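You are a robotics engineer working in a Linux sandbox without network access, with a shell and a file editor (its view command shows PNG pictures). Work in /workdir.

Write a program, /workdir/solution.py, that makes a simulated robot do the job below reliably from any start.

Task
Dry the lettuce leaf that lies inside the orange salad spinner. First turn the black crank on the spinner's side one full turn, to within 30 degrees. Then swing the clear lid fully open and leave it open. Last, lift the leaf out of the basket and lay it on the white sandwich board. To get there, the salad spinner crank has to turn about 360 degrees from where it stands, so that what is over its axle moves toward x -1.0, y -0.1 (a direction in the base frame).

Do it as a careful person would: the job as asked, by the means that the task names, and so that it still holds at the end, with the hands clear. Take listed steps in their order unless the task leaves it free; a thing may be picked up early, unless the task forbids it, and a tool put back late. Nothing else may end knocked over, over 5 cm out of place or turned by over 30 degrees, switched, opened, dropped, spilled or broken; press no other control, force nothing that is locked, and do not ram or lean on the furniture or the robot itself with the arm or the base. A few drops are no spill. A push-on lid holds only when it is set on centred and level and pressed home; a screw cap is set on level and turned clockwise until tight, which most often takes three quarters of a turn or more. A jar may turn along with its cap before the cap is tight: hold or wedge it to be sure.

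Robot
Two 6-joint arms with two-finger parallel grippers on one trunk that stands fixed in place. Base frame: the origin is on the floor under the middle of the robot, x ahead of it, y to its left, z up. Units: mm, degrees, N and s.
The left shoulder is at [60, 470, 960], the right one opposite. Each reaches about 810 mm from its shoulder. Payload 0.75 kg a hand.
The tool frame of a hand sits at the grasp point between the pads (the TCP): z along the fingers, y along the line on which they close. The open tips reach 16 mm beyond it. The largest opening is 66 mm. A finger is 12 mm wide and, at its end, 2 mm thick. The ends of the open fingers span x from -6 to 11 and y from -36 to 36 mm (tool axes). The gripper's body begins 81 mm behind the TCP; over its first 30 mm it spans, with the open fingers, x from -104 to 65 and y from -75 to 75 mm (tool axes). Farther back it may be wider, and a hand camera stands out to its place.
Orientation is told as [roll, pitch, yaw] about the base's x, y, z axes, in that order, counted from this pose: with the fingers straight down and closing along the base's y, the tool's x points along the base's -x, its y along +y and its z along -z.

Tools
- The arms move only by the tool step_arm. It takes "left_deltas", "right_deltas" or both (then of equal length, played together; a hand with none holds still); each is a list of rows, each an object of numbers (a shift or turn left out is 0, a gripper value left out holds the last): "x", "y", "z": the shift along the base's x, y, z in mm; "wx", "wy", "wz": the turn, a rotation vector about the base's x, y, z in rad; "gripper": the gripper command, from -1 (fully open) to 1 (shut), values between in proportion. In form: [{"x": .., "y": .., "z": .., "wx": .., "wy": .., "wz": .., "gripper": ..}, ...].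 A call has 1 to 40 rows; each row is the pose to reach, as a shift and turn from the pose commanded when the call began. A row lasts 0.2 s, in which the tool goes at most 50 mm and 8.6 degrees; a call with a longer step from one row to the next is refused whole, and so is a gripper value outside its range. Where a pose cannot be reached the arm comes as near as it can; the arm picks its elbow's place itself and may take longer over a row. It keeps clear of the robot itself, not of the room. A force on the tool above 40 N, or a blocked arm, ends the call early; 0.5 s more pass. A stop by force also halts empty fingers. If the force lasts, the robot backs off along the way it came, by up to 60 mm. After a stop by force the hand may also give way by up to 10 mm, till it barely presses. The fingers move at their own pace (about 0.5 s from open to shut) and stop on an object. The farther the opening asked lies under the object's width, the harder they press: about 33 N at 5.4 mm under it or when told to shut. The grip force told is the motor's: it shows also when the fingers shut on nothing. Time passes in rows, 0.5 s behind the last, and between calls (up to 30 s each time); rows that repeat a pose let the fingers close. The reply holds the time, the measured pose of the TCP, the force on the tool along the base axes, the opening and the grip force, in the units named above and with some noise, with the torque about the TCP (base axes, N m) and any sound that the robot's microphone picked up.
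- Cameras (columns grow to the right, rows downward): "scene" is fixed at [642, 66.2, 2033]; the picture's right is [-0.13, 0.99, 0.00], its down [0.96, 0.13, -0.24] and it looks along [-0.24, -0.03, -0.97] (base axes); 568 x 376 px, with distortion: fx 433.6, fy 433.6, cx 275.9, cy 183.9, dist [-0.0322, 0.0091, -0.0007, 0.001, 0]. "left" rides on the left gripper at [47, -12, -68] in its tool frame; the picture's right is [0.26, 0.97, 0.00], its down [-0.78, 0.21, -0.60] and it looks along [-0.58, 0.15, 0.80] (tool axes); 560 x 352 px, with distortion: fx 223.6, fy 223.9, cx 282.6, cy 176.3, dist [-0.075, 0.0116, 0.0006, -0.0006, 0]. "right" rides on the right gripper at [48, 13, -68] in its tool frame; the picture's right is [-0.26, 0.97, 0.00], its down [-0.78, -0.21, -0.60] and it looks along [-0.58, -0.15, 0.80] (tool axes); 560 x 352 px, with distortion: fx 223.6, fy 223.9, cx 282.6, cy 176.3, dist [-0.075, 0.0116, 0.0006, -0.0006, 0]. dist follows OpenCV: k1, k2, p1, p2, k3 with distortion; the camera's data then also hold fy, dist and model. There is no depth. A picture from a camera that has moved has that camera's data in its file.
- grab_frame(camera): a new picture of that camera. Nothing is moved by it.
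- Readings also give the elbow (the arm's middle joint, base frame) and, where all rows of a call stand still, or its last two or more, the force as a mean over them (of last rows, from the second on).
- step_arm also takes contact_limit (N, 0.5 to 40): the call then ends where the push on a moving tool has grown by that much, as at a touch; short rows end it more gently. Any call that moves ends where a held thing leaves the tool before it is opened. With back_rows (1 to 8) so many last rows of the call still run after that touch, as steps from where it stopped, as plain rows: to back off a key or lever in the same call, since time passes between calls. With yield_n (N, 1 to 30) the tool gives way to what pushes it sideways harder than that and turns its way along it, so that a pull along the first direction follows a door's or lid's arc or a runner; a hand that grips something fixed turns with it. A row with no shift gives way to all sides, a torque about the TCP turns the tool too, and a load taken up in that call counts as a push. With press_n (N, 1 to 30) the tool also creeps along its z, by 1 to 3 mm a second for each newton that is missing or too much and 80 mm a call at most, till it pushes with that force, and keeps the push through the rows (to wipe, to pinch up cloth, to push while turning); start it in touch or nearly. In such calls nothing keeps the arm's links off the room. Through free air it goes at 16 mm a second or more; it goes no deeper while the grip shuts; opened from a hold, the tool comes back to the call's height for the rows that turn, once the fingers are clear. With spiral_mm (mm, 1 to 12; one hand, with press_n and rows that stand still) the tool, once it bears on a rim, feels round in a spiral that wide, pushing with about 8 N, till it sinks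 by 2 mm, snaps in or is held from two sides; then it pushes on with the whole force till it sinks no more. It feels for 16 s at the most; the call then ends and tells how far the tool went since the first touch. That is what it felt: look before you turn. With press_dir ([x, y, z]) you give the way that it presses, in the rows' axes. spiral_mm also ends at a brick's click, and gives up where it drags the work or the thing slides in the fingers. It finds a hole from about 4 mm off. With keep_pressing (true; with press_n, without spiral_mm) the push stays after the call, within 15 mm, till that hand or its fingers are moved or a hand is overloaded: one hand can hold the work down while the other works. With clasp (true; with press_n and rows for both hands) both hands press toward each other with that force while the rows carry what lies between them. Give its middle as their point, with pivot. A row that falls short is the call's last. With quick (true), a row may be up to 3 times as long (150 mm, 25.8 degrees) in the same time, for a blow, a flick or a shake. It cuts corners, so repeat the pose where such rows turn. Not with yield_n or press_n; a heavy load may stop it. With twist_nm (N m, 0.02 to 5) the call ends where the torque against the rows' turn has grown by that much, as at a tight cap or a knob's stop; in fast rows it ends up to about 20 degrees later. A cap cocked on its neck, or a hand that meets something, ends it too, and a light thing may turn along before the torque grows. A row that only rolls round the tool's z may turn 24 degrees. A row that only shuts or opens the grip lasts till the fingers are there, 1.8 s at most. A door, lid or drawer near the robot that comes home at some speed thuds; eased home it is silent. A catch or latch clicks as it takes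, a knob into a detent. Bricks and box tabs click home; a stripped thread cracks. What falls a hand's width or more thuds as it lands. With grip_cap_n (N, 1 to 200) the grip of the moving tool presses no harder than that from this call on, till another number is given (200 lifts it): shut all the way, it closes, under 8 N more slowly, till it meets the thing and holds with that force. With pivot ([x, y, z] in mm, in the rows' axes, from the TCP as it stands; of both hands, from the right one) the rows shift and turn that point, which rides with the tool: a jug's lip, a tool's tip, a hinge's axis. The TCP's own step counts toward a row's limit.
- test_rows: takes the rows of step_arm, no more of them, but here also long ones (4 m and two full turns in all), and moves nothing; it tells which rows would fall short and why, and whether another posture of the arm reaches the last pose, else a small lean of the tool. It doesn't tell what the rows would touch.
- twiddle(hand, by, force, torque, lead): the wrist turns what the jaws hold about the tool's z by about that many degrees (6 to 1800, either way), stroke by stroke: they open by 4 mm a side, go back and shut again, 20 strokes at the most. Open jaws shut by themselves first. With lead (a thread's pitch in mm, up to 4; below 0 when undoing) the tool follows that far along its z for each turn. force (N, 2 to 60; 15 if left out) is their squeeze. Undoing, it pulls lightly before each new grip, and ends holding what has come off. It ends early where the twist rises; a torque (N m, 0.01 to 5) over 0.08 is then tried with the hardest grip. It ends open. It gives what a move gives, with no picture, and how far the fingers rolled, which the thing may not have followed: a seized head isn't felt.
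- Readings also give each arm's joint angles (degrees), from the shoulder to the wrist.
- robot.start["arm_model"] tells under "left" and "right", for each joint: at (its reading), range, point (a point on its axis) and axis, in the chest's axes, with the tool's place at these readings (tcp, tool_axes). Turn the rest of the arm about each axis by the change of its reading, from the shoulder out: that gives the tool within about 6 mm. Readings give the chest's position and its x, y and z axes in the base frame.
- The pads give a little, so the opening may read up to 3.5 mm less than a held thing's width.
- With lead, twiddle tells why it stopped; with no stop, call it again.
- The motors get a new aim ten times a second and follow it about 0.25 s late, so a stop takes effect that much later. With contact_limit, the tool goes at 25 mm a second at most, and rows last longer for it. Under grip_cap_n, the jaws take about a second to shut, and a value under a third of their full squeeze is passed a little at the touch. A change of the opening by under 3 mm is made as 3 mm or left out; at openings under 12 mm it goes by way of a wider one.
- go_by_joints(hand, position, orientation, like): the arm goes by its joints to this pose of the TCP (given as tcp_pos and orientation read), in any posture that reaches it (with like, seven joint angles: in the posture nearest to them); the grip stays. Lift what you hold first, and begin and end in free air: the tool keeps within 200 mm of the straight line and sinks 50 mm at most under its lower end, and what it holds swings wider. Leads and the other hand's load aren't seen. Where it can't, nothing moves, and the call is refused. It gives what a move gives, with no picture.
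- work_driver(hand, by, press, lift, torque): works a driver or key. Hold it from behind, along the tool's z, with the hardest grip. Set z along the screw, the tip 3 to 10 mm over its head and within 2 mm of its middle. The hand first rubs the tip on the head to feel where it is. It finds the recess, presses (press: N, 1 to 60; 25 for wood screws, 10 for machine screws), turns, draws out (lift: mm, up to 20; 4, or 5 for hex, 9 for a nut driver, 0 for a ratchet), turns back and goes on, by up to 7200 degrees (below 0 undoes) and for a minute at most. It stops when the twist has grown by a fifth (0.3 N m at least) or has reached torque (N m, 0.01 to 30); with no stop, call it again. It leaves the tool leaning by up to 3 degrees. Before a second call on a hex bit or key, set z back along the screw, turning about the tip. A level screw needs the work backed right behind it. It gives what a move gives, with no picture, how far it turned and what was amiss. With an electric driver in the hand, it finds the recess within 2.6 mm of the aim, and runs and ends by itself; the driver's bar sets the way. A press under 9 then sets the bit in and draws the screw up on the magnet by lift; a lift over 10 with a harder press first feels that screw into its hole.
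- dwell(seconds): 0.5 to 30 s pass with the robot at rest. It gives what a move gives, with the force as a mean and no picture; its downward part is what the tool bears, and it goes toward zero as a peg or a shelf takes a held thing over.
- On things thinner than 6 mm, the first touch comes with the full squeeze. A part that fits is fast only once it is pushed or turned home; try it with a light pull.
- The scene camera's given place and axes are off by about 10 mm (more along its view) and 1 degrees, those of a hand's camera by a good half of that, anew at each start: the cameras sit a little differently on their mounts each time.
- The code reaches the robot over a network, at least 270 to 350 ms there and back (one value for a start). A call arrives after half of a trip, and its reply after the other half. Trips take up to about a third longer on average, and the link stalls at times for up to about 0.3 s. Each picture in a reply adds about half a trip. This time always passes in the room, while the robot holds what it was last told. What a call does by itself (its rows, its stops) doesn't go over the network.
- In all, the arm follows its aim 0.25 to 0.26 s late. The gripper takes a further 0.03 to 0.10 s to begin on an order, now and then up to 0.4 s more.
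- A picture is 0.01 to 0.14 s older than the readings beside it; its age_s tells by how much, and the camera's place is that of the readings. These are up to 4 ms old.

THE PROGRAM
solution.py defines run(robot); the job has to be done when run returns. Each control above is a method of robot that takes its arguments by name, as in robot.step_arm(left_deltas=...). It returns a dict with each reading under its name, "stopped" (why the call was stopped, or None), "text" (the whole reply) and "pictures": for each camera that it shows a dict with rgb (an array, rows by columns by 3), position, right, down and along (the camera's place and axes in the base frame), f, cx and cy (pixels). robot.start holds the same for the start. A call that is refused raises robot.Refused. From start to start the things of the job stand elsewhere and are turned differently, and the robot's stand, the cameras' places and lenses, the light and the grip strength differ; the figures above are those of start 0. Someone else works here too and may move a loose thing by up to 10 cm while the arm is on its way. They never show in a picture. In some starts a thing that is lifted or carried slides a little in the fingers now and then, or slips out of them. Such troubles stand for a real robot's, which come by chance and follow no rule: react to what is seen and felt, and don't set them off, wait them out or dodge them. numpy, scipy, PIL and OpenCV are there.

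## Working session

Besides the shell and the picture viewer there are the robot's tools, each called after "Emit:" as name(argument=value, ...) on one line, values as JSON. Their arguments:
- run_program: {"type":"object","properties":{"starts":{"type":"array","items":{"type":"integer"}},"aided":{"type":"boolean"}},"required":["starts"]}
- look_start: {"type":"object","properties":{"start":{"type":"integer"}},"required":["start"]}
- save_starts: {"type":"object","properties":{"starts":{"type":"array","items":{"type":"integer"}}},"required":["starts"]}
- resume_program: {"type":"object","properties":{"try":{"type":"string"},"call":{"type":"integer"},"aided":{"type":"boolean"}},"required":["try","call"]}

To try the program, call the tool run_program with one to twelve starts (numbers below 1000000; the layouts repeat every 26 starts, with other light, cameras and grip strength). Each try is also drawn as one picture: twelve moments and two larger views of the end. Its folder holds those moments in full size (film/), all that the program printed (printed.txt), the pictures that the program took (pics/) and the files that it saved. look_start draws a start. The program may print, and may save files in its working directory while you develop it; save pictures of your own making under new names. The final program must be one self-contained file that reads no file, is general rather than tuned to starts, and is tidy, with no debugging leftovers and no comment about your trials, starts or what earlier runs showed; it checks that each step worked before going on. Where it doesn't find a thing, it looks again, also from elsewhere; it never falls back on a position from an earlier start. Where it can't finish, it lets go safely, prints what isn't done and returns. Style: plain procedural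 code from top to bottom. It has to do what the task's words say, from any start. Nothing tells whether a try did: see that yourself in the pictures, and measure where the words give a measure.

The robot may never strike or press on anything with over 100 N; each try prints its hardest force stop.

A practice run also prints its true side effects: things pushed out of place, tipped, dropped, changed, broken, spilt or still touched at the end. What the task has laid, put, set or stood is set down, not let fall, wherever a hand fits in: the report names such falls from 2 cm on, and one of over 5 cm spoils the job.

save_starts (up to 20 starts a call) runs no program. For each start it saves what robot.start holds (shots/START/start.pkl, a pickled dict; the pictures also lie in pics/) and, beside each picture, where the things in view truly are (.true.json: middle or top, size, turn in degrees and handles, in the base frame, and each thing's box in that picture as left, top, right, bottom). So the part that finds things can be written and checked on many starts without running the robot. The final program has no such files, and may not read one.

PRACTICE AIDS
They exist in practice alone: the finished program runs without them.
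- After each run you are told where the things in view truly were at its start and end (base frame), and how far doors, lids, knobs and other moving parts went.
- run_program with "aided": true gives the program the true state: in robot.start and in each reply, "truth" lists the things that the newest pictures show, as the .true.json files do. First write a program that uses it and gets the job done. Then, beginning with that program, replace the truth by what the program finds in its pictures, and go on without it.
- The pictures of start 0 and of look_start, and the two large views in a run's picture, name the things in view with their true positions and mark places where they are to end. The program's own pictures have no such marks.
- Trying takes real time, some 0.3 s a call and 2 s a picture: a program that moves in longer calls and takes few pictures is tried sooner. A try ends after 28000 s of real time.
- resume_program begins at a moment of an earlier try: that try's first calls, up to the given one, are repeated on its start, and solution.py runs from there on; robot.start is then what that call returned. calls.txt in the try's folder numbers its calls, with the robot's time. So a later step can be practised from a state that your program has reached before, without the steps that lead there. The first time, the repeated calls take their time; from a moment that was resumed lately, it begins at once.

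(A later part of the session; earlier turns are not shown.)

```bash
cd /workdir && cat src/f_crank.py src/g_lid.py
```

```text
# ---------------------------------------------------------------- the crank

STAND_OFF = 48.0


def stroke_poses(start, sweeps, R, carry):
    """Tool poses that hold the handle while the crank turns on from start by each of sweeps.

    The handle does not spin on its pin, so the tool turns along by the share carry.
    """
    p = AXLE + turn("y", -start - sweeps) @ [0, -50, CRANK_RADIUS]
    return p, turn("y", -carry * sweeps) @ R


def plan_stroke(job, wanted):
    """The hand, tool axes, carry and sweep of the best next stroke, or None."""
    start = job["x"][AT["crank"]][0]
    sweeps = np.linspace(0, wanted / np.ceil(wanted / 125), 13)
    lean, swing, roll, carry = np.mgrid[-40:91:10, -180:180:10, -90:91:180, 0.5:1.1:0.25].reshape(4, -1)
    first = turn("y", -swing) @ turn("x", lean) @ DOWN @ turn("z", roll)
    p, R = stroke_poses(start, sweeps, first[:, None], carry[:, None])
    options = []
    for hand in HANDS:
        on, off = (joints_for(job, hand, p - back * R[..., 2], R) for back in (0, STAND_OFF))
        room = np.minimum(ease(on), ease(off))
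        room[:, 1:][abs(np.diff(on, axis=1)).max(2) > 2.2 * sweeps[1]] = -1
        room = np.minimum.accumulate(room, 1)
        usable = np.flatnonzero(room[:, 2] > 0)
        gap = clearance(job, hand, on[usable], ("handle",), start + sweeps)
        gap = np.minimum.accumulate(gap, 1)
        detour = abs(off[:, 0] - read_joints(job, hand)).max(1)
        for k, free in zip(usable, gap):
            for end in np.flatnonzero((room[k] > 0) & (free > 9))[2:]:
                merit = (sweeps[end] * carry[k] + 2 * min(room[k, end], 14)
                         + 1.5 * min(free[end], 20) - 0.12 * detour[k]
                         + 25 * (hand == job["hand"]))
                options.append((merit, hand, k, end))
    if not options:
        return None
    _, hand, k, end = max(options)
    return hand, first[k], carry[k], sweeps[end]


def make_stroke(job, hand, first, carry, sweep, goal):
    """Take the handle, turn the crank on by sweep but not past goal, and let go again."""
    p, R = stroke_poses(job["x"][AT["crank"]][0], 0, first, carry)
    if not travel(job, hand, joints_for(job, hand, p - STAND_OFF * R[:, 2], R)):
        return False
    seen = look(job, hand)
    p, R = stroke_poses(job["x"][AT["crank"]][0], 0, first, carry)
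    if not seen or length(p - STAND_OFF * R[:, 2] - read_pose(job, hand)[0]) > 22:
        return False
    turned = False
    if glide(job, hand, p, R, 8):
        track(job, take_view(job, hand))
        start = job["x"][AT["crank"]][0]
        sweep = goal - start if goal - start < sweep + 6 else sweep
        p, R = stroke_poses(start, np.linspace(0, sweep, int(abs(sweep) / 3.5) + 2), first, carry)
        if glide(job, hand, p[0], R[0]) and 15 < set_grip(job, hand, 0, FIRM) < 32:
            turned = follow(job, hand, joints_for(job, hand, p, R))
            x, _, z = (read_pose(job, hand)[0] - AXLE) @ turn("y", -start)
            assume(job, "crank", start + np.degrees(np.arctan2(-x, z)), [4])
    set_grip(job, hand, OPEN, FIRM)
    doubt(job, "spinner", [3, 3, 0, 1])
    p, R = read_pose(job, hand)
    glide(job, hand, p - STAND_OFF * R[:, 2], R)
    return bool(look(job, hand)) and turned


def turn_crank(job):
    """Turn the crank once round, stroke by stroke, measuring its angle after each."""
    stroke = plan_stroke(job, 360)
    if not stroke or not survey(job, stroke[0]):
        return False
    goal = job["x"][AT["crank"]][0] + 360
    for _ in range(20):
        wanted = goal - job["x"][AT["crank"]][0]
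        stroke = wanted > 6 and plan_stroke(job, wanted)
        if not stroke:
            break
        if stroke[0] != job["hand"] or not make_stroke(job, *stroke, goal):
            doubt(job, "crank", [5])
            if not survey(job, stroke[0]):
                return False
    return abs(goal - job["x"][AT["crank"]][0]) < 25


# ---------------------------------------------------------------- the lid

# The rows of a lid course at which lifting, closing in, unhooking and pushing end.
LID_STAGES = (16, 24, 30, 62)


def lid_course(side, finger, slant, late_slant, late_pitch, end_place, end_heading, end_pitch):
    """Rows of lid angle, TCP, tool axes and opening that swing the lid open.

    The knob cannot be held all the way, and the lid drops when let go. So one finger hooks
    under the knob's head from the given side and lifts, the other closes in under the rim and
    takes the lid over, and then pushes it past its balance.
    """
    level = 90 - 90 * side * finger
    keys = np.array([[0, slant, 22, 18, 0, OPEN],
                     [25, late_slant, late_pitch, 60, 0, OPEN],
                     [25, late_slant, late_pitch, 60, 0, 32 + late_pitch],
                     [25, late_slant, late_pitch, 60, 22, 32 + late_pitch]])
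    rows = np.arange(LID_STAGES[2] + 1)
    angle, slants, pitch, roll, back, opening = (
        np.interp(rows, [0, *LID_STAGES[:3]], column) for column in keys.T)
    R = turn("y", angle) @ aimed(-side * slants, pitch, level + side * roll)
    hook = [KNOB_X, 0, 191.5] - 7 * turn("z", -side * slant)[:, 0] + np.outer(back, [0.2, side, 0])
    p = with_lid(angle, hook) - apply(R, fingertip(finger, opening))

    share = np.linspace(0, 1, LID_STAGES[3] - LID_STAGES[2] + 1)[1:]
    push_angle = angle[-1] + share * (99 - angle[-1])
    push_opening = np.minimum(opening[-1] + 130 * share, OPEN)
    end_R = aimed(-side * end_heading, end_pitch, level + side * (90 - end_place))
    push_R = from_vector(np.outer(share, to_vector(end_R @ R[-1].T))) @ R[-1]
    x, y, z = with_lid(-angle[-1], p[-1] + R[-1] @ fingertip(-finger, opening[-1]))
    first_place = np.degrees(np.arctan2(side * y, -x))
    place = np.radians(first_place + share**2 * (end_place - first_place))
    early = np.minimum(4 * share, 1)
    out = np.hypot(x, y) + early * (115 - np.hypot(x, y))
    prop = np.c_[-out * np.cos(place), side * out * np.sin(place), z + early * (BOWL_TOP - 2 - z)]
    push_p = with_lid(push_angle, prop) - apply(push_R, fingertip(-finger, push_opening))
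    return (np.r_[angle, push_angle], np.r_[p, push_p], np.r_[R, push_R],
            np.r_[opening, push_opening])


def plan_lid(job):
    """The hand and course that leave the joints and the hand the most room, or None."""
    random = np.random.default_rng(1)
    count = 2500
    slant = random.uniform(38, 76, count)
    choices = np.c_[random.choice([-1, 1], (count, 2)), slant,
                    np.maximum(slant + random.uniform(-16, 4, count), 30),
                    random.uniform([5, 15, -50, -15], [15, 70, 60, 25], (count, 4))]
    angle, p, R, opening = map(np.array, zip(*(lid_course(*choice) for choice in choices)))
    ranked = []
    for hand in HANDS:
        q = joints_for(job, hand, p, R)
        room = ease(q).min(1)
        travel = abs(np.diff(q, axis=1)).max(2)
        merit = (np.minimum(room, 12) - 0.15 * abs(slant - 54) - 0.05 * choices[:, 5]
                 - 0.06 * travel[:, :LID_STAGES[2]].sum(1) - 0.02 * travel.sum(1))
        ranked += [(merit[k], hand, k) for k in np.flatnonzero((room > 0) & (travel.max(1) < 12))]
    for _, hand, k in sorted(ranked, reverse=True)[:150]:
        q = joints_for(job, hand, p[k], R[k])
        if clearance(job, hand, q, ignore=("lid", "knob", "bowl"), lid=angle[k]).min() > 12:
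            return hand, choices[k]
    return None




def measure_lid(job, camera, angles):
    """Find the lid's angle by its knob, starting from each of some angles; None if not seen."""
    view = take_view(job, camera)
    assume(job, "lid", angles[0], [6])
    results = []
    for moved in ([2, 2, 0, 0.7], [25, 25, 0, 8]):
        P = loosened(job["P"], "spinner", moved)
        for angle in angles:
            guess = guessed(job["x"], "lid", angle)
            result = fit(guess, P, view, spinner_parts(guess))
            if share(result, "knob") > 0.5 and share(result, *result["fits"]) > 0.45:
                results.append(result)
        if results:
            accept(job, max(results, key=lambda r: share(r, "knob", "stem")))
            return job["x"][AT["lid"]][0]
    return None


def hook_knob(job, hand, p, R):
    """Slide a fingertip under the knob's head, looking on the way."""
    back = -unit(R[:, 2] * [1, 1, 0])
    stations = [p + 35 * back + [0, 0, 40], p + 35 * back + [0, 0, 10], p + 18 * back, p]
    if not travel(job, hand, joints_for(job, hand, stations[0], R)):
        return False
    for here, onward, step in zip(stations, stations[1:], (10, 6, 4)):
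        if not look(job, hand) or length(read_pose(job, hand)[0] - here) > 2.5 * step + 5:
            return False
        if not glide(job, hand, onward, R, step):
            return False
    return True


def swing_lid(job, hand, choice):
    """Hook the knob, see that the lid comes along, swing it over and draw the hand back."""
    angle, p, R, opening = lid_course(*choice)
    if hook_knob(job, hand, p[0], R[0]):
        path = joints_for(job, hand, p, R)
        stops = (0, 8, 40, len(path) - 1)
        for first, last in zip(stops, stops[1:]):
            went = follow(job, hand, path[first + 1:last + 1], opening[first + 1:last + 1])
            if went and last == stops[-1]:
                glide(job, hand, p[-1] - 50 * R[-1, :, 2], R[-1])
                return
            seen = measure_lid(job, hand, (angle[last], 0))
            if seen is not None and seen < 4 and first > 0:
                break
            if not went or (seen is not None and seen < 4):
                follow(job, hand, path[last::-1], opening[last::-1])
                break
    here, R = read_pose(job, hand)
    glide(job, hand, here - 35 * R[:, 2], R, 8)


def check_lid(job, hand):
    """Whether the lid, left to itself, stands open or has fallen shut; None if not seen."""
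    angle = measure_lid(job, "scene", (LID_OPEN, 0))
    for seed, steep in enumerate((35, 55)):
        if angle is None and overlook(job, hand, np.array([60, 0, 300]), 330, steep, seed):
            angle = measure_lid(job, hand, (LID_OPEN, 0))
    if angle is not None and angle < 20:
        assume(job, "lid", 0, SPREAD["lid"])
    return angle


def open_lid(job):
    for _ in range(4):
        plan = plan_lid(job)
        if not plan or not survey(job, plan[0]):
            return False
        hand, choice = plan_lid(job) or plan
        if hand == job["hand"]:
            swing_lid(job, hand, choice)
            angle = check_lid(job, hand)
            if angle is None or angle > LID_OPEN - 7:
                return angle is not None
    return False
```

```bash
cd /workdir && cat src/h_leaf.py src/i_run.py dev/log.py dev/full.py tr.sh
```

```text
# ---------------------------------------------------------------- the leaf

HOVER = np.array([0, 0, 28.0])
GROUND = ("floor", "table", "things on the table")


def hold_pose(leaf, offset, roll, lean):
    """The tool pose whose fingertips take a leaf (x, y, z, turn) by its two long edges."""
    axes = turn("z", leaf[..., 3])
    R = axes @ turn("y", lean) @ DOWN @ turn("z", roll)
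    height = 2.5 - LEAF_HALF[2] + 4 * abs(np.sin(np.radians(lean)))
    tips = leaf[..., :3] + offset * axes[..., 0] + np.multiply.outer(height, [0, 0, 1])
    return tips - R @ fingertip(0, 0), R


def plan_lay(job, hand, offset, roll, lean):
    """Merit, TCP, place above it and tool axes of the best way to lay the leaf down, or None.

    Where reach is short the hand leans farther, and the leaf pivots flat as it is set down.
    Where that is not enough, the leaf goes as far as it can, for the other hand to take it on.
    """
    random = np.random.default_rng(2)
    origin, axes = pose_of(job["x"], "board")
    spots = random.uniform([-150, -80, 0, -180], [120, 115, 0, 180], (15000, 4))
    off_middle = length(spots[:, :2] / BOARD_HALF)
    spots[:, :3] = origin + spots[:, :3] @ axes.T + [0, 0, LEAF_HALF[2]]
    extra = 45 * random.uniform(-1, 1, len(spots)) * random.integers(0, 2, len(spots))
    p, R = hold_pose(spots, offset, roll, lean + extra)
    above = p + 2 * HOVER - 25 * R[..., 2]
    down, up = joints_for(job, hand, p, R), joints_for(job, hand, above, R)
    room = np.where(abs(lean + extra) < 54, np.minimum(ease(down), ease(up)), -np.inf)
    margin = leaf_margin(job["x"], spots)
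    merit = (np.minimum(room, 12) + 0.3 * np.minimum(margin, 40) + 15 * (margin > 5)
             - 6 * off_middle - 0.3 * abs(extra))
    ranked = np.argsort(-merit)
    ranked = ranked[room[ranked] > 0][:250]
    gap = np.minimum(clearance(job, hand, down[ranked], ("table",)) + 10,
                     clearance(job, hand, up[ranked]))
    options = [(merit[k] + 0.4 * min(free, 40), k) for k, free in zip(ranked, gap) if free > 20]
    if not options:
        return None
    best, k = max(options)
    return best, p[k], above[k], R[k]


def plan_lift(job, hand, p, R, opening=OPEN):
    """Merit and top pose of the best straight way up from a pose over the leaf, or None."""
    random = np.random.default_rng(3)
    rise = BOWL_TOP - BASKET_FLOOR + 5 if length(p[:2]) < BOWL_RADIUS else 30
    change = random.uniform(-1, 1, (120, 6)) * np.linspace(0, 1, 120)[:, None]**0.5
    part = np.linspace(0, 1, 9)[1:, None, None]
    way_p = p + part * (change[:, :3] * [70, 70, 0] + [0, 0, rise])
    way_R = from_vector((22 * part * change[:, 3:]).reshape(-1, 3)).reshape(8, -1, 3, 3) @ R
    q = joints_for(job, hand, way_p, way_R)
    load = (leaf_corners(job["x"][AT["leaf"]]) + HOVER - p) @ R * (opening > 0)
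    wall = gaps(way_p[..., None, :] + load @ flip(way_R), 0, LID_OPEN)["bowl"].min(-1)
    room, gap = ease(q).min(0), clearance(job, hand, q, opening=opening).min(0)
    merit = (np.minimum(room, 12) + np.minimum(gap, 22) - length(change[:, 3:])
             + 0.3 * np.minimum(wall[3:].min(0), 25))
    merit[(room < -3) | (gap < 4) | (wall.min(0) < -3) | (wall[-1] < 15)] = -np.inf
    k = merit.argmax()
    return (merit[k], way_p[-1, k], way_R[-1, k]) if np.isfinite(merit[k]) else None


def plan_pick(job, seed):
    """Merit, hand, hold and top pose that best suit both taking and laying the leaf, or None.

    The seed varies the choice among nearly equal holds.
    """
    holds = np.mgrid[-24:25:12, 0:181:180, -45:46:7.5].reshape(3, -1).T
    p, R = map(np.array, zip(*(hold_pose(job["x"][AT["leaf"]], *hold) for hold in holds)))
    whim = np.random.default_rng(seed).uniform(0, seed, len(holds))
    ranked, options = [], []
    for hand in HANDS:
        q = joints_for(job, hand, p, R)
        room, gap = ease(q), clearance(job, hand, q, GROUND)
        merit = (np.minimum(room, 12) + np.minimum(gap, 22) - abs(holds) @ [0.3, 0, 0.1]
                 + 6 * (hand == job["hand"]) + whim)
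        ranked += [(merit[k], hand, k) for k in np.flatnonzero((room > 0) & (gap > 4))]
    for merit, hand, k in sorted(ranked, reverse=True):
        lay = len(options) < 10 and plan_lay(job, hand, *holds[k])
        lift = lay and plan_lift(job, hand, p[k] + HOVER, R[k])
        if lift:
            options.append((merit + lay[0] + lift[0], hand, holds[k], lift[1:]))
    return max(options, key=lambda option: option[0], default=None)


def plan_push(job, start, end):
    """The hand, TCPs, tool axes and top pose that lead the shut fingertips along a line, or None."""
    random = np.random.default_rng(4)
    R = aimed(*random.uniform([-180, 45, -180], [180, 90, 180], (4000, 3)).T)
    p = np.array([start, end])[:, None] - R @ fingertip(0, 0)
    ranked = []
    for hand in HANDS:
        q = joints_for(job, hand, p, R)
        room = ease(q).min(0)
        usable = np.flatnonzero(room > 0)
        gap = clearance(job, hand, q[:, usable], GROUND + ("bowl",), opening=0).min(0)
        ranked += [(min(room[k], 12) + min(free, 20) + 6 * (hand == job["hand"]), hand, k)
                   for k, free in zip(usable, gap) if free > 4]
    for _, hand, k in sorted(ranked, reverse=True)[:25]:
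        lift = plan_lift(job, hand, p[0, k] + HOVER, R[k], 0)
        if lift:
            return hand, p[:, k], R[k], lift[1:]
    return None


def plan_nudge(job):
    """A short push that brings the leaf to where the hand has room to take it, or None."""
    leaf = job["x"][AT["leaf"]]
    options = []
    for axis, sign in ((1, 1), (1, -1), (0, 1), (0, -1)):
        way = sign * turn("z", leaf[3])[:, axis]
        edge = leaf[:3] - LEAF_HALF[axis] * way
        start = edge - way * np.clip(gaps(edge, 0, LID_OPEN)["bowl"] / 2, 4, 12)
        for distance in (25, 45, 65, 90):
            after = leaf + np.r_[distance * way, 0]
            if gaps(leaf_corners(after), 0, LID_OPEN)["bowl"].min() > 0:
                pick = plan_pick(dict(job, x=guessed(job["x"], "leaf", after)), 0)
                merit = pick[0] - 0.1 * distance if pick else -100 - length(after[:2])
                options.append((merit, start, edge + (distance - 4) * way))
    for _, start, end in sorted(options, key=lambda option: -option[0]):
        push = plan_push(job, start, end)
        if push:
            return push
    return None


def holding(job, hand):
    return abs(job["reply"][hand + "_opening"] - 2 * LEAF_HALF[1] + 2) < 5


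def straddle_leaf(job, hand, hold):
    """Lower the open fingers beside the leaf, centring them by the camera at each height."""
    heights = [HOVER, 0.6 * HOVER, 0 * HOVER]
    for _ in range(9):
        if not find_leaf(job, take_view(job, hand)):
            return False
        p, R = hold_pose(job["x"][AT["leaf"]], *hold)
        here, axes = read_pose(job, hand)
        miss = here - p - heights[0]
        if length(miss) > 16 or length(to_vector(R @ axes.T)) > 12:
            return False
        if len(heights) == 1:
            return miss[2] < 5
        if abs(miss @ R[:, 1]) < (5 if len(heights) == 3 else 1.5):
            heights.pop(0)
        if not glide(job, hand, p + heights[0], R, 3):
            return False
    return False


def reach_top(job, hand, top):
    """Go to the top of a way down, and see that the spinner is still under it."""
    if not travel(job, hand, joints_for(job, hand, *top)):
        return False
    look(job, hand)
    return length(read_pose(job, hand)[0] - top[0]) < 15 and glide(job, hand, *top)


def nudge_leaf(job, hand, p, R, top):
    """Reach down beside the leaf and, if it still lies there, push it along."""
    before = job["x"][AT["leaf"]]
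    if reach_top(job, hand, top):
        set_grip(job, hand, 0)
        if glide(job, hand, p[0] + HOVER, R):
            find_leaf(job, take_view(job, hand))
            if length(job["x"][AT["leaf"]] - before) < 10 and glide(job, hand, p[0], R, 4):
                glide(job, hand, p[1], R, 4)
            glide(job, hand, p[0] + HOVER, R, 8)
        glide(job, hand, *top)


def pick_leaf(job, hand, hold, top):
    """Reach down, take the leaf and come back up, with or without it."""
    p, R = hold_pose(job["x"][AT["leaf"]], *hold)
    if not reach_top(job, hand, top):
        return False
    if glide(job, hand, p + HOVER, R) and straddle_leaf(job, hand, hold):
        set_grip(job, hand, 0)
        if not holding(job, hand):
            release(job, hand)
    here, axes = read_pose(job, hand)
    load = (leaf_corners(job["x"][AT["leaf"]]) - here) @ axes
    glide(job, hand, np.r_[here[:2], p[2] + HOVER[2]], axes, 5)
    glide(job, hand, *top, 9)
    if holding(job, hand):
        job["load"][hand] = load
    return holding(job, hand)


def lay_leaf(job, hand, hold):
    """Carry the leaf over the board, see that the board is still there, and set the leaf down."""
    for _ in range(3):
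        lay, board = plan_lay(job, hand, *hold), job["x"][AT["board"]].copy()
        if not lay or not travel(job, hand, joints_for(job, hand, *lay[2:])):
            return False
        view = take_view(job, "scene")
        if not find_board(job, view) or length(job["x"][AT["board"]] - board) < 20:
            break
    _, p, above, R = lay
    laid = holding(job, hand) and glide(job, hand, p, R, 5)
    release(job, hand)
    glide(job, hand, above, R, 8)
    return laid


def locate_leaf(job):
    """Find the board and the leaf in the scene, or else look for the leaf with a hand's camera."""
    hand = job["hand"]
    park(job, hand)
    view = take_view(job, "scene")
    track(job, view)
    if not find_board(job, view):
        return False
    if find_leaf(job, view):
        return True
    for seed, target in enumerate(([0, 0, BASKET_FLOOR], job["x"][AT["board"]][:3]) * 2):
        if overlook(job, hand, np.array(target), 330, 62 - 4 * seed, seed):
            view = take_view(job, hand)
            track(job, view)
            if find_leaf(job, view):
                return True
    return False


def move_leaf(job):
    """Take the leaf from wherever it lies to the board, until it is seen lying there."""
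    laid = False
    for attempt in range(12):
        release(job, job["hand"])
        if not locate_leaf(job):
            return False
        on_board = leaf_margin(job["x"], job["x"][AT["leaf"]]) > 0
        if laid and on_board:
            return True
        pick = plan_pick(job, attempt)
        plan = pick[1:] if pick else not on_board and plan_nudge(job)
        if not plan:
            return on_board
        if plan[0] != job["hand"]:
            survey(job, plan[0])
        elif pick:
            laid = pick_leaf(job, *plan) and lay_leaf(job, *plan[:2])
        else:
            nudge_leaf(job, *plan)
    return False


# ---------------------------------------------------------------- the job

def new_job(robot):
    """What the program keeps: the last reply, the estimate, and each hand's command and load."""
    job = {"robot": robot, "reply": robot.start, "hand": None, "x": np.zeros(ENDS[-1]),
           "P": np.diag(np.concatenate(list(SPREAD.values()))**2),
           "home": {}, "last look": {}, "command": {}, "mount": {}, "load": {}}
    job["x"][AT["spinner"]] = [0, 0, TABLE_HEIGHT, 0]
    for hand in HANDS:
        q = job["home"][hand] = job["last look"][hand] = read_joints(job, hand)
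        p, R = arm_chain(hand, q)[2:]
        picture = robot.start["pictures"][hand]
        job["mount"][hand] = ((picture["position"] - p) @ R, R.T @ picture_axes(picture))
        job["command"][hand] = arm_chain(hand, q - 0.8 * dead_band(q)[0])[2:]
        job["load"][hand] = np.zeros((0, 3))
    return job


def run(robot):
    job = new_job(robot)
    steps = [(locate_spinner, "finding the salad spinner"),
             (calibrate_cameras, "calibrating the hand cameras"),
             (turn_crank, "turning the crank"),
             (open_lid, "opening the lid"),
             (move_leaf, "laying the leaf on the board")]
    try:
        while steps and steps[0][0](job):
            steps.pop(0)
    except robot.Refused as refusal:
        print("The robot refused a call:", refusal)
    for hand in HANDS:
        release(job, hand)
        park(job, hand)
    print("Not done: " + ", ".join(name for _, name in steps) if steps else "Done.")
import pickle, types, time, traceback
np.set_printoptions(precision=1, suppress=True, linewidth=200)
LOG = []
TRUE = {}
JOBS = []
def logged(robot):
    last = dict(robot.start); LOG.append(('start', dict(last), None, None)); TRUE.update(things(last))
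    def wrap(name):
        def f(**kw):
            r = getattr(robot, name)(**kw)
            if name == 'grab_frame': e = dict(last, **r)
            else: last.clear(); last.update(r); e = dict(r)
            TRUE.update(things(r))
            state = None
            if JOBS and name == 'grab_frame':
                import copy
                state = copy.deepcopy({k: v for k, v in JOBS[0].items() if k not in ('robot', 'reply')})
            LOG.append((name, e, kw, state))
            x = [l for l in r['text'].split('\n') if not l.startswith(('left_', 'right_', 'chest', 'taken', 'left joints', 'right joints', 'clock'))]
            if x: print('  [call %d]' % (len(LOG) - 1), ' | '.join(x)[:200])
            return r
        return f
    return types.SimpleNamespace(start=robot.start, Refused=robot.Refused, **{n: wrap(n) for n in ('step_arm', 'grab_frame', 'dwell', 'test_rows', 'go_by_joints')})
def save(): pickle.dump(LOG, open('log.pkl', 'wb'))
def things(r): return {x['name']: x for x in r.get('truth') or []}
def true_spinner(T):
    c = T['salad spinner crank']; l = T['salad spinner lid']
    d = np.array(l['pivot']) - np.array(c['pivot']); yaw = np.degrees(np.arctan2(d[1], d[0]) - np.arctan2(180, 160))
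    R = turn('z', yaw)
    return np.r_[(np.array(l['pivot']) - R @ HINGE + np.array(c['pivot']) - R @ AXLE) / 2, yaw]
def true_leaf(T):
    s = true_spinner(T); l = T['lettuce leaf']
    return np.r_[(np.array(l['centre']) - s[:3]) @ turn('z', s[3]), (l['yaw'] + 90 - s[3]) % 180, l['tilt']]
def fs(f): return ' '.join('%s %d/%d' % (k[:4], *v) for k, v in f.items() if v[1])
def state_line(job):
    x = job['x']; t = 'cr %.1f lid %.1f' % (x[4], x[5])
    if x[AT['leaf']].any(): t += ' leaf %s' % x[AT['leaf']]
    try:
        t += ' | dsp %s true cr %s lid %s' % (x[:4] - true_spinner(TRUE), TRUE['salad spinner crank']['now'], TRUE['salad spinner lid']['now'])
        if x[AT['leaf']].any(): t += ' leaf %s' % true_leaf(TRUE)
    except KeyError: t += ' sp %s' % x[:4]
    return t
DEPTH = [0]
def traced(name):
    f = globals()[name]
    def g(job, *a, **k):
        DEPTH[0] += 1; t = time.process_time()
        try: r = f(job, *a, **k)
        finally: DEPTH[0] -= 1
        arg = [v['camera'] if isinstance(v, dict) and 'camera' in v else np.round(v, 1) if isinstance(v, float) else v for v in a if not isinstance(v, (np.ndarray, list, tuple)) and not (isinstance(v, dict) and 'camera' not in v)]
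        if isinstance(r, dict) and 'fits' in r: res = fs(r['fits'])
        elif isinstance(r, tuple): res = ' '.join(str(np.round(v, 2) if not isinstance(v, str) else v) for v in r if isinstance(v, str) or (not isinstance(v, (tuple, list, dict)) and np.size(v) < 9))
        else: res = str(r)[:60]
        extra = state_line(job) if name in ('track', 'find_leaf', 'measure_lid') else ''
        if name in ('glide', 'set_grip'): extra = 'at %s F %s' % (read_pose(job, a[0])[0], job['reply'][a[0] + '_force'])
        if name == 'find_board': extra = str(job['x'][AT['board']])
        print('%s#%d t%.0f %s(%s) -> %s %s [%.1fs]' % (' ' * DEPTH[0], len(LOG) - 1, job['reply']['clock'], ','.join(map(str, arg)), name and res, '', extra, time.process_time() - t) if 0 else
              '%s#%d t%.0f %s(%s) -> %s  %s [%.1fs]' % (' ' * DEPTH[0], len(LOG) - 1, job['reply']['clock'], name, ','.join(map(str, arg)), res, extra, time.process_time() - t))
        return r
    globals()[name] = g
def trace_all():
    for n in ('track find_spinner find_board find_leaf overlook survey locate_spinner travel glide set_grip plan_stroke make_stroke turn_crank '
              'hook_knob check_lid plan_lid swing_lid open_lid measure_lid plan_pick plan_nudge nudge_leaf straddle_leaf pick_leaf lay_leaf move_leaf locate_leaf leaf_on_board').split():
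        if n in globals(): traced(n)
    f = new_job
    def g(robot):
        JOBS.append(f(robot)); return JOBS[0]
    globals()['new_job'] = g
plain_run = run
def run(robot):
    import sys, io
    out = io.StringIO(); keep = sys.stdout; sys.stdout = out
    trace_all()
    try: plain_run(logged(robot))
    except Exception: traceback.print_exc(file=sys.stdout)
    sys.stdout = keep
    open('trace.txt', 'w').write(out.getvalue())
    lines = out.getvalue().split('\n')
    bad = [l.strip()[:110] for l in lines if ('-> False' in l or '[call' in l or 'Error' in l or ('-> None' in l and 'swing_lid' not in l))]
    print('\n'.join(bad[:10] + lines[-2:-1]))
    save()
#!/bin/bash
sed -n "/$2/,\$p" runs/$1/trace.txt | grep -v plan_lay | sed 's/| dsp[^]]*]//; s/true cr/T/; s/ \[[0-9.]*s\]$//; s/  */ /g; s/lid [0-9.]* leaf/leaf/g' | cut -c1-200
```

```bash
cd /workdir && sed -i "s/'hook_knob check_lid/'calibrate_cameras reach_top hook_knob check_lid/" dev/log.py && cat src/*.py dev/log.py dev/full.py > solution.py && python3 -c "import ast;ast.parse(open('solution.py').read())" && df -h . | tail -1 && du -sh runs
```

```text
/dev/vda        252G  4.4G   77G   6% /
709M	runs
```

Emit:
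run_program(starts=[0,14,34,5], aided=true)

```text
start 0: the program ran to its end; ended at 273 s after 120 calls; force stops 0; side effects: none; picture: runs/020_start0/film.png
truly, at the start (base frame, mm): salad spinner crank middle [491.0, -107.0, 934.0], turned to -0.0 degrees (shut 0.0, open 360.0); salad spinner lid middle [466.0, 101.0, 926.0], turned to -0.0 degrees (shut 0.0, open 100.0); lettuce leaf middle [475.0, 46.0, 776.0], turned 6.0 degrees; board top [523.0, -229.0, 757.0], turned 7.0 degrees; tomato middle [289.0, 294.0, 771.0], turned 6.0 degrees
truly, at the end (base frame, mm): salad spinner crank middle [493.0, -108.0, 934.0], turned to 358.7 degrees (shut 0.0, open 360.0); salad spinner lid middle [652.0, 120.0, 1090.0], turned to 100.0 degrees (shut 0.0, open 100.0); lettuce leaf middle [477.0, -238.0, 764.0], turned 35.0 degrees; board top [523.0, -229.0, 757.0], turned 7.0 degrees; tomato middle [289.0, 294.0, 771.0], turned 6.0 degrees
truly, parts that move: salad spinner crank turns from 0 (shut) to 360 (open) degrees: -0 at the start, -0 to 358.8 on the way, 358.7 at the end; salad spinner lid turns from 0 (shut) to 100 (open) degrees: -0 at the start, -0 to 100 on the way, 100 at the end; salad spinner basket turns from 0 (shut) to 360 (open) degrees: -0 at the start, -0 to 1794 on the way, 1793.7 at the end
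Done.

start 14: the program ran to its end; ended at 237 s after 109 calls; force stops 0; side effects: none; picture: runs/020_start14/film.png
truly, at the start (base frame, mm): salad spinner crank middle [501.0, -94.0, 935.0], turned to -0.0 degrees (shut 0.0, open 360.0); salad spinner lid middle [474.0, 113.0, 927.0], turned to -0.0 degrees (shut 0.0, open 100.0); lettuce leaf middle [483.0, 59.0, 777.0], turned 6.0 degrees; board top [494.0, -211.0, 758.0], turned 6.0 degrees; tomato middle [294.0, 304.0, 772.0], turned 6.0 degrees
truly, at the end (base frame, mm): salad spinner crank middle [503.0, -95.0, 935.0], turned to 357.9 degrees (shut 0.0, open 360.0); salad spinner lid middle [660.0, 134.0, 1091.0], turned to 100.0 degrees (shut 0.0, open 100.0); lettuce leaf middle [386.0, -161.0, 765.0], turned 55.0 degrees; board top [494.0, -211.0, 758.0], turned 6.0 degrees; tomato middle [294.0, 304.0, 772.0], turned 6.0 degrees
truly, parts that move: salad spinner crank turns from 0 (shut) to 360 (open) degrees: -0 at the start, -0 to 357.9 on the way, 357.9 at the end; salad spinner lid turns from 0 (shut) to 100 (open) degrees: -0 at the start, -0 to 100 on the way, 100 at the end; salad spinner basket turns from 0 (shut) to 360 (open) degrees: -0 at the start, -0 to 1789.7 on the way, 1789.4 at the end
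Done.

start 34: the program ran to its end; ended at 196 s after 91 calls; force stops 0; side effects: leaf was dragged, not carried; picture: runs/020_start34/film.png
truly, at the start (base frame, mm): salad spinner crank middle [418.0, 751.0, 947.0], turned to -0.0 degrees (shut 0.0, open 360.0); salad spinner lid middle [254.0, 881.0, 939.0], turned to -0.0 degrees (shut 0.0, open 100.0); lettuce leaf middle [298.0, 849.0, 789.0], turned 51.0 degrees; board top [531.0, 687.0, 770.0], turned -129.0 degrees
truly, at the end (base frame, mm): salad spinner crank middle [417.0, 748.0, 947.0], turned to 362.5 degrees (shut 0.0, open 360.0); salad spinner lid middle [372.0, 1025.0, 1104.0], turned to 99.7 degrees (shut 0.0, open 100.0); lettuce leaf middle [305.0, 857.0, 789.0], turned 64.0 degrees; board top [531.0, 687.0, 770.0], turned -129.0 degrees
truly, parts that move: salad spinner crank turns from 0 (shut) to 360 (open) degrees: -0 at the start, -1 to 362.5 on the way, 362.5 at the end; salad spinner lid turns from 0 (shut) to 100 (open) degrees: -0 at the start, -0 to 99.7 on the way, 99.7 at the end; salad spinner basket turns from 0 (shut) to 360 (open) degrees: -0 at the start, -5 to 1812.6 on the way, 1812.6 at the end
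#85 t179 measure_lid(scene) -> None  cr 362.2 lid 100.0 | dsp [ 3.6 -2.2 -0.6  0.3] true cr 362.5 lid 99.7 [0.
#88 t185 measure_lid(left) -> None  cr 362.2 lid 100.0 | dsp [ 3.6 -2.2 -0.6  0.3] true cr 362.5 lid 99.7 [0.9
#90 t188 measure_lid(left) -> None  cr 362.2 lid 100.0 | dsp [ 3.6 -2.2 -0.6  0.3] true cr 362.5 lid 99.7 [0.9
#90 t188 check_lid(left) -> None   [2.6s]
#90 t188 open_lid() -> False   [7.0s]
Not done: opening the lid, laying the leaf on the board

start 5: the program ran to its end; ended at 191 s after 87 calls; force stops 0; side effects: leaf was dragged, not carried; picture: runs/020_start5/film.png
truly, at the start (base frame, mm): salad spinner crank middle [405.0, -820.0, 946.0], turned to -0.0 degrees (shut 0.0, open 360.0); salad spinner lid middle [421.0, -612.0, 938.0], turned to -0.0 degrees (shut 0.0, open 100.0); lettuce leaf middle [419.0, -667.0, 788.0], turned -5.0 degrees; board top [500.0, -948.0, 769.0], turned 174.0 degrees; tomato middle [285.0, -388.0, 784.0], turned -5.0 degrees; salad spinner basket middle [425.0, -612.0, 814.0], turned to -0.0 degrees (shut 0.0, open 360.0); salad spinner middle [436.0, -626.0, 852.0], turned -95.0 degrees
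truly, at the end (base frame, mm): salad spinner crank middle [405.0, -820.0, 946.0], turned to 360.1 degrees (shut 0.0, open 360.0); salad spinner lid middle [607.0, -629.0, 1103.0], turned to 99.3 degrees (shut 0.0, open 100.0); lettuce leaf middle [420.0, -667.0, 788.0], turned -5.0 degrees; board top [500.0, -948.0, 769.0], turned 174.0 degrees; tomato middle [285.0, -388.0, 784.0], turned -5.0 degrees; salad spinner basket middle [424.0, -612.0, 814.0], turned to 1800.6 degrees (shut 0.0, open 360.0); salad spinner middle [436.0, -626.0, 852.0], turned -95.0 degrees
truly, parts that move: salad spinner crank turns from 0 (shut) to 360 (open) degrees: -0 at the start, -0 to 360.1 on the way, 360.1 at the end; salad spinner lid turns from 0 (shut) to 100 (open) degrees: -0 at the start, -0 to 99.3 on the way, 99.3 at the end; salad spinner basket turns from 0 (shut) to 360 (open) degrees: -0 at the start, -0 to 1800.6 on the way, 1800.6 at the end
#82 t178 measure_lid(scene) -> None  cr 359.1 lid 100.0 | dsp [-2.1  2.   0.9  0.3] true cr 360.1 lid 99.3 [0.
#84 t181 measure_lid(right) -> None  cr 359.1 lid 100.0 | dsp [-2.1  2.   0.9  0.3] true cr 360.1 lid 99.3 [1.
#86 t185 measure_lid(right) -> None  cr 359.1 lid 100.0 | dsp [-2.1  2.   0.9  0.3] true cr 360.1 lid 99.3 [0.
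#86 t185 check_lid(right) -> None   [2.5s]
#86 t185 open_lid() -> False   [6.8s]
Not done: opening the lid, laying the leaf on the board
```

```bash
cd /workdir && cat show.py vd.py; ./tr.sh 020_start34 plan_lid; ./tr.sh 020_start5 plan_lid; python3 show.py 020_start34 2 85 88 90 && cp m.png m1.png;  python3 show.py 020_start5 2 82 84 86
```

```text
exec(open('vd.py').read())
L=load(sys.argv[1]);ims=[]
ks=[int(a) for a in sys.argv[3:]]
for k in ks:
    while L[k][0]!='grab_frame': k+=1
    job,v=job_at(L,k);nx=[e[3] for e in L[k+1:] if e[3]];x=nx[0]['x'] if nx else job['x']
    names=spinner_parts(x)+(('leaf',) if x[AT['leaf']].any() else ())+(('board',) if x[AT['board']].any() else ())
    ims.append(draw(v,x,names,1,str(k)))
sheet(ims,int(sys.argv[2]))
import glob,time,sys,copy
exec(''.join(open(f).read() for f in sorted(glob.glob('src/*.py'))+['dev/log.py']))
from PIL import Image
def job_of(start): return new_job(types.SimpleNamespace(start=start))
def draw(view,x=None,names=None,s=2,text='',x0=None):
    im=cv2.resize(np.array(view['picture']['rgb'],np.uint8),None,fx=s,fy=s,interpolation=cv2.INTER_CUBIC)
    def dots(px,c):
        for u in px: cv2.circle(im,tuple(np.round(((u+.5)*s-.5)*8).astype(int)),8,c,-1,cv2.LINE_AA,3)
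    if x0 is not None: dots(project(x0,view,outline(x0,view,names)),(60,60,255))
    if x is not None:
        pts=outline(x,view,names)
        if len(pts['name']):
            px=project(x,view,pts);miss,clear=nearest_edges(view,pts,px,1.5);good=(clear>.35)&(miss**2/(.52+pts['slack']**2)<3)
            dots(px[good],(0,255,255));dots(px[~good],(255,0,255))
    cv2.putText(im,text,(4,14),0,.45,(255,255,0));return im
def sheet(ims,cols,out='m.png'):
    h=max(i.shape[0] for i in ims);w=max(i.shape[1] for i in ims)
    M=np.zeros((h*((len(ims)+cols-1)//cols),w*cols,3),np.uint8)
    for j,i in enumerate(ims): M[h*(j//cols):h*(j//cols)+i.shape[0],w*(j%cols):w*(j%cols)+i.shape[1]]=i
    Image.fromarray(M).save(out)
def load(run): return pickle.load(open(glob.glob('runs/%s*/log.pkl'%run)[0],'rb'))
def replay_view(job,e):
    cam=e[2]['camera'];job['reply']=e[1];job['robot']=types.SimpleNamespace(grab_frame=lambda camera:e[1]);return take_view(job,cam)
def job_at(L,k):
    job=copy.deepcopy(L[k][3]);return job,replay_view(job,L[k])
 #64 t131 plan_lid() -> left [ 1. -1. 52.7 38.1 5. 15.7 6.4 3.8] 
 #65 t141 travel(left) -> True 
 #65 t141 overlook(left,300,50,0) -> True 
 #66 t141 track(scene) -> hing 10/10 gear 4/6 hand 7/10 bowl 30/37 rim 4/5 cr 362.1 lid -0.0 T 362.5 lid -0.0
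 #67 t141 track(left) -> knob 21/24 stem 1/1 hing 8/8 gear 5/10 hand 4/4 bowl 39/53 rim 21/26 cr 362.4 lid -0.0 T 362.5 lid -0.0
 #67 t141 survey(left) -> True 
 #67 t141 plan_lid() -> left [ 1. -1. 52.7 38.1 5. 15.7 6.4 3.8] 
 #69 t150 travel(left) -> True 
 #70 t150 track(scene) -> knob 8/8 hing 10/10 gear 4/6 hand 7/10 bowl 37/43 rim 16/17 cr 362.3 lid -0.0 T 362.5 lid -0.0
 #71 t150 track(left) -> knob 43/49 stem 1/1 hing 17/17 bowl 49/62 rim 27/27 cr 362.3 lid 0.0 T 362.5 lid -0.0
 #72 t153 glide(left,10) -> True at [-160.2 30.5 193.7] F [-1.8, 1.9, 7.0]
 #73 t153 track(scene) -> knob 8/8 hing 10/10 gear 4/6 hand 8/10 bowl 37/43 rim 16/17 cr 362.3 lid 0.0 T 362.5 lid -0.0
 #74 t153 track(left) -> knob 62/66 stem 6/6 hing 12/12 bowl 51/65 rim 27/27 cr 362.3 lid 0.0 T 362.5 lid -0.0
 #75 t157 glide(left,6) -> True at [-149.8 17.4 185.1] F [-2.5, 3.8, 7.3]
 #76 t157 track(scene) -> knob 8/8 hing 10/10 gear 4/6 hand 7/10 bowl 34/41 rim 16/17 cr 362.2 lid 0.0 T 362.5 lid -0.0
 #77 t157 track(left) -> knob 36/37 stem 6/6 hing 11/11 bowl 33/37 rim 17/17 cr 362.2 lid 0.0 T 362.5 lid -0.0
 #78 t160 glide(left,4) -> True at [-141.2 7.7 185.8] F [-11.5, 13.6, -4.0]
 #78 t160 hook_knob(left) -> True 
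 #80 t162 measure_lid(left) -> 12.41125120201428 cr 362.2 lid 12.4 T 362.5 lid 12.3
 #82 t171 measure_lid(left) -> 49.073330352133894 cr 362.2 lid 49.1 T 362.5 lid 48.9
 #84 t179 glide(left) -> True at [134.9 49.2 491.8] F [7.4, 19.3, 7.3]
 #84 t179 swing_lid(left) -> None 
 #85 t179 measure_lid(scene) -> None cr 362.2 lid 100.0 T 362.5 lid 99.7
 #87 t185 travel(left) -> True 
 #87 t185 overlook(left,330,35,0) -> True 
 #88 t185 measure_lid(left) -> None cr 362.2 lid 100.0 T 362.5 lid 99.7
 #89 t188 travel(left) -> True 
 #89 t188 overlook(left,330,55,1) -> True 
 #90 t188 measure_lid(left) -> None cr 362.2 lid 100.0 T 362.5 lid 99.7
 #90 t188 check_lid(left) -> None 
#90 t188 open_lid() -> False 
#91 t196 travel(left) -> True 
Not done: opening the lid, laying the leaf on the board
 #62 t136 plan_lid() -> right [ -1. 1. 54.4 42.8 6.1 33.2 30.7 -10.4] 
 #63 t143 travel(right) -> True 
 #63 t143 overlook(right,300,50,0) -> True 
 #64 t143 track(scene) -> knob 2/2 hing 10/11 gear 8/8 hand 9/13 bowl 25/31 rim 23/23 cr 358.8 lid -0.0 T 360.1 lid -0.0
 #65 t143 track(right) -> knob 20/24 hing 8/8 gear 19/28 hand 35/35 bowl 35/42 cr 359.3 lid -0.0 T 360.1 lid -0.0
 #65 t143 survey(right) -> True 
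 #65 t143 plan_lid() -> right [ -1. 1. 54.4 42.8 6.1 33.2 30.7 -10.4] 
 #66 t149 travel(right) -> True 
 #67 t149 track(scene) -> knob 7/7 hing 10/11 gear 9/10 hand 9/13 bowl 26/38 rim 23/23 cr 359.2 lid -0.0 T 360.1 lid -0.0
 #68 t149 track(right) -> knob 48/52 hing 20/20 bowl 53/67 rim 18/18 cr 359.2 lid 0.0 T 360.1 lid -0.0
 #69 t152 glide(right,10) -> True at [-162. -32.6 192.8] F [0.4, -2.3, 5.4]
 #70 t152 track(scene) -> knob 8/8 hing 10/11 gear 10/10 hand 9/13 bowl 25/37 rim 22/22 cr 359.1 lid 0.0 T 360.1 lid -0.0
 #71 t152 track(right) -> knob 57/63 stem 5/5 hing 22/22 bowl 53/66 rim 28/28 cr 359.1 lid 0.0 T 360.1 lid -0.0
 #72 t155 glide(right,6) -> True at [-152.7 -18.2 182.2] F [-1.2, -3.6, 5.9]
 #73 t155 track(scene) -> knob 8/8 hing 10/11 gear 9/9 hand 9/13 bowl 26/37 rim 21/21 cr 359.1 lid 0.0 T 360.1 lid -0.0
 #74 t155 track(right) -> knob 36/40 stem 8/8 hing 9/9 bowl 59/67 rim 26/26 cr 359.1 lid 0.0 T 360.1 lid -0.0
 #75 t159 glide(right,4) -> True at [-142.8 -6. 182.2] F [0.6, -16.4, -5.8]
 #75 t159 hook_knob(right) -> True 
 #77 t161 measure_lid(right) -> 12.039313453374179 cr 359.1 lid 12.0 T 360.1 lid 12.0
 #79 t170 measure_lid(right) -> 47.75103852421733 cr 359.1 lid 47.8 T 360.1 lid 47.6
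 #81 t178 glide(right) -> True at [ 142.2 -117.2 449.8] F [16.9, -16.2, 2.2]
 #81 t178 swing_lid(right) -> None 
 #82 t178 measure_lid(scene) -> None cr 359.1 lid 100.0 T 360.1 lid 99.3
 #83 t181 travel(right) -> True 
 #83 t181 overlook(right,330,35,0) -> True 
 #84 t181 measure_lid(right) -> None cr 359.1 lid 100.0 T 360.1 lid 99.3
 #85 t185 travel(right) -> True 
 #85 t185 overlook(right,330,55,1) -> True 
 #86 t185 measure_lid(right) -> None cr 359.1 lid 100.0 T 360.1 lid 99.3
 #86 t185 check_lid(right) -> None 
#86 t185 open_lid() -> False 
#87 t191 travel(right) -> True 
Not done: opening the lid, laying the leaf on the board
```

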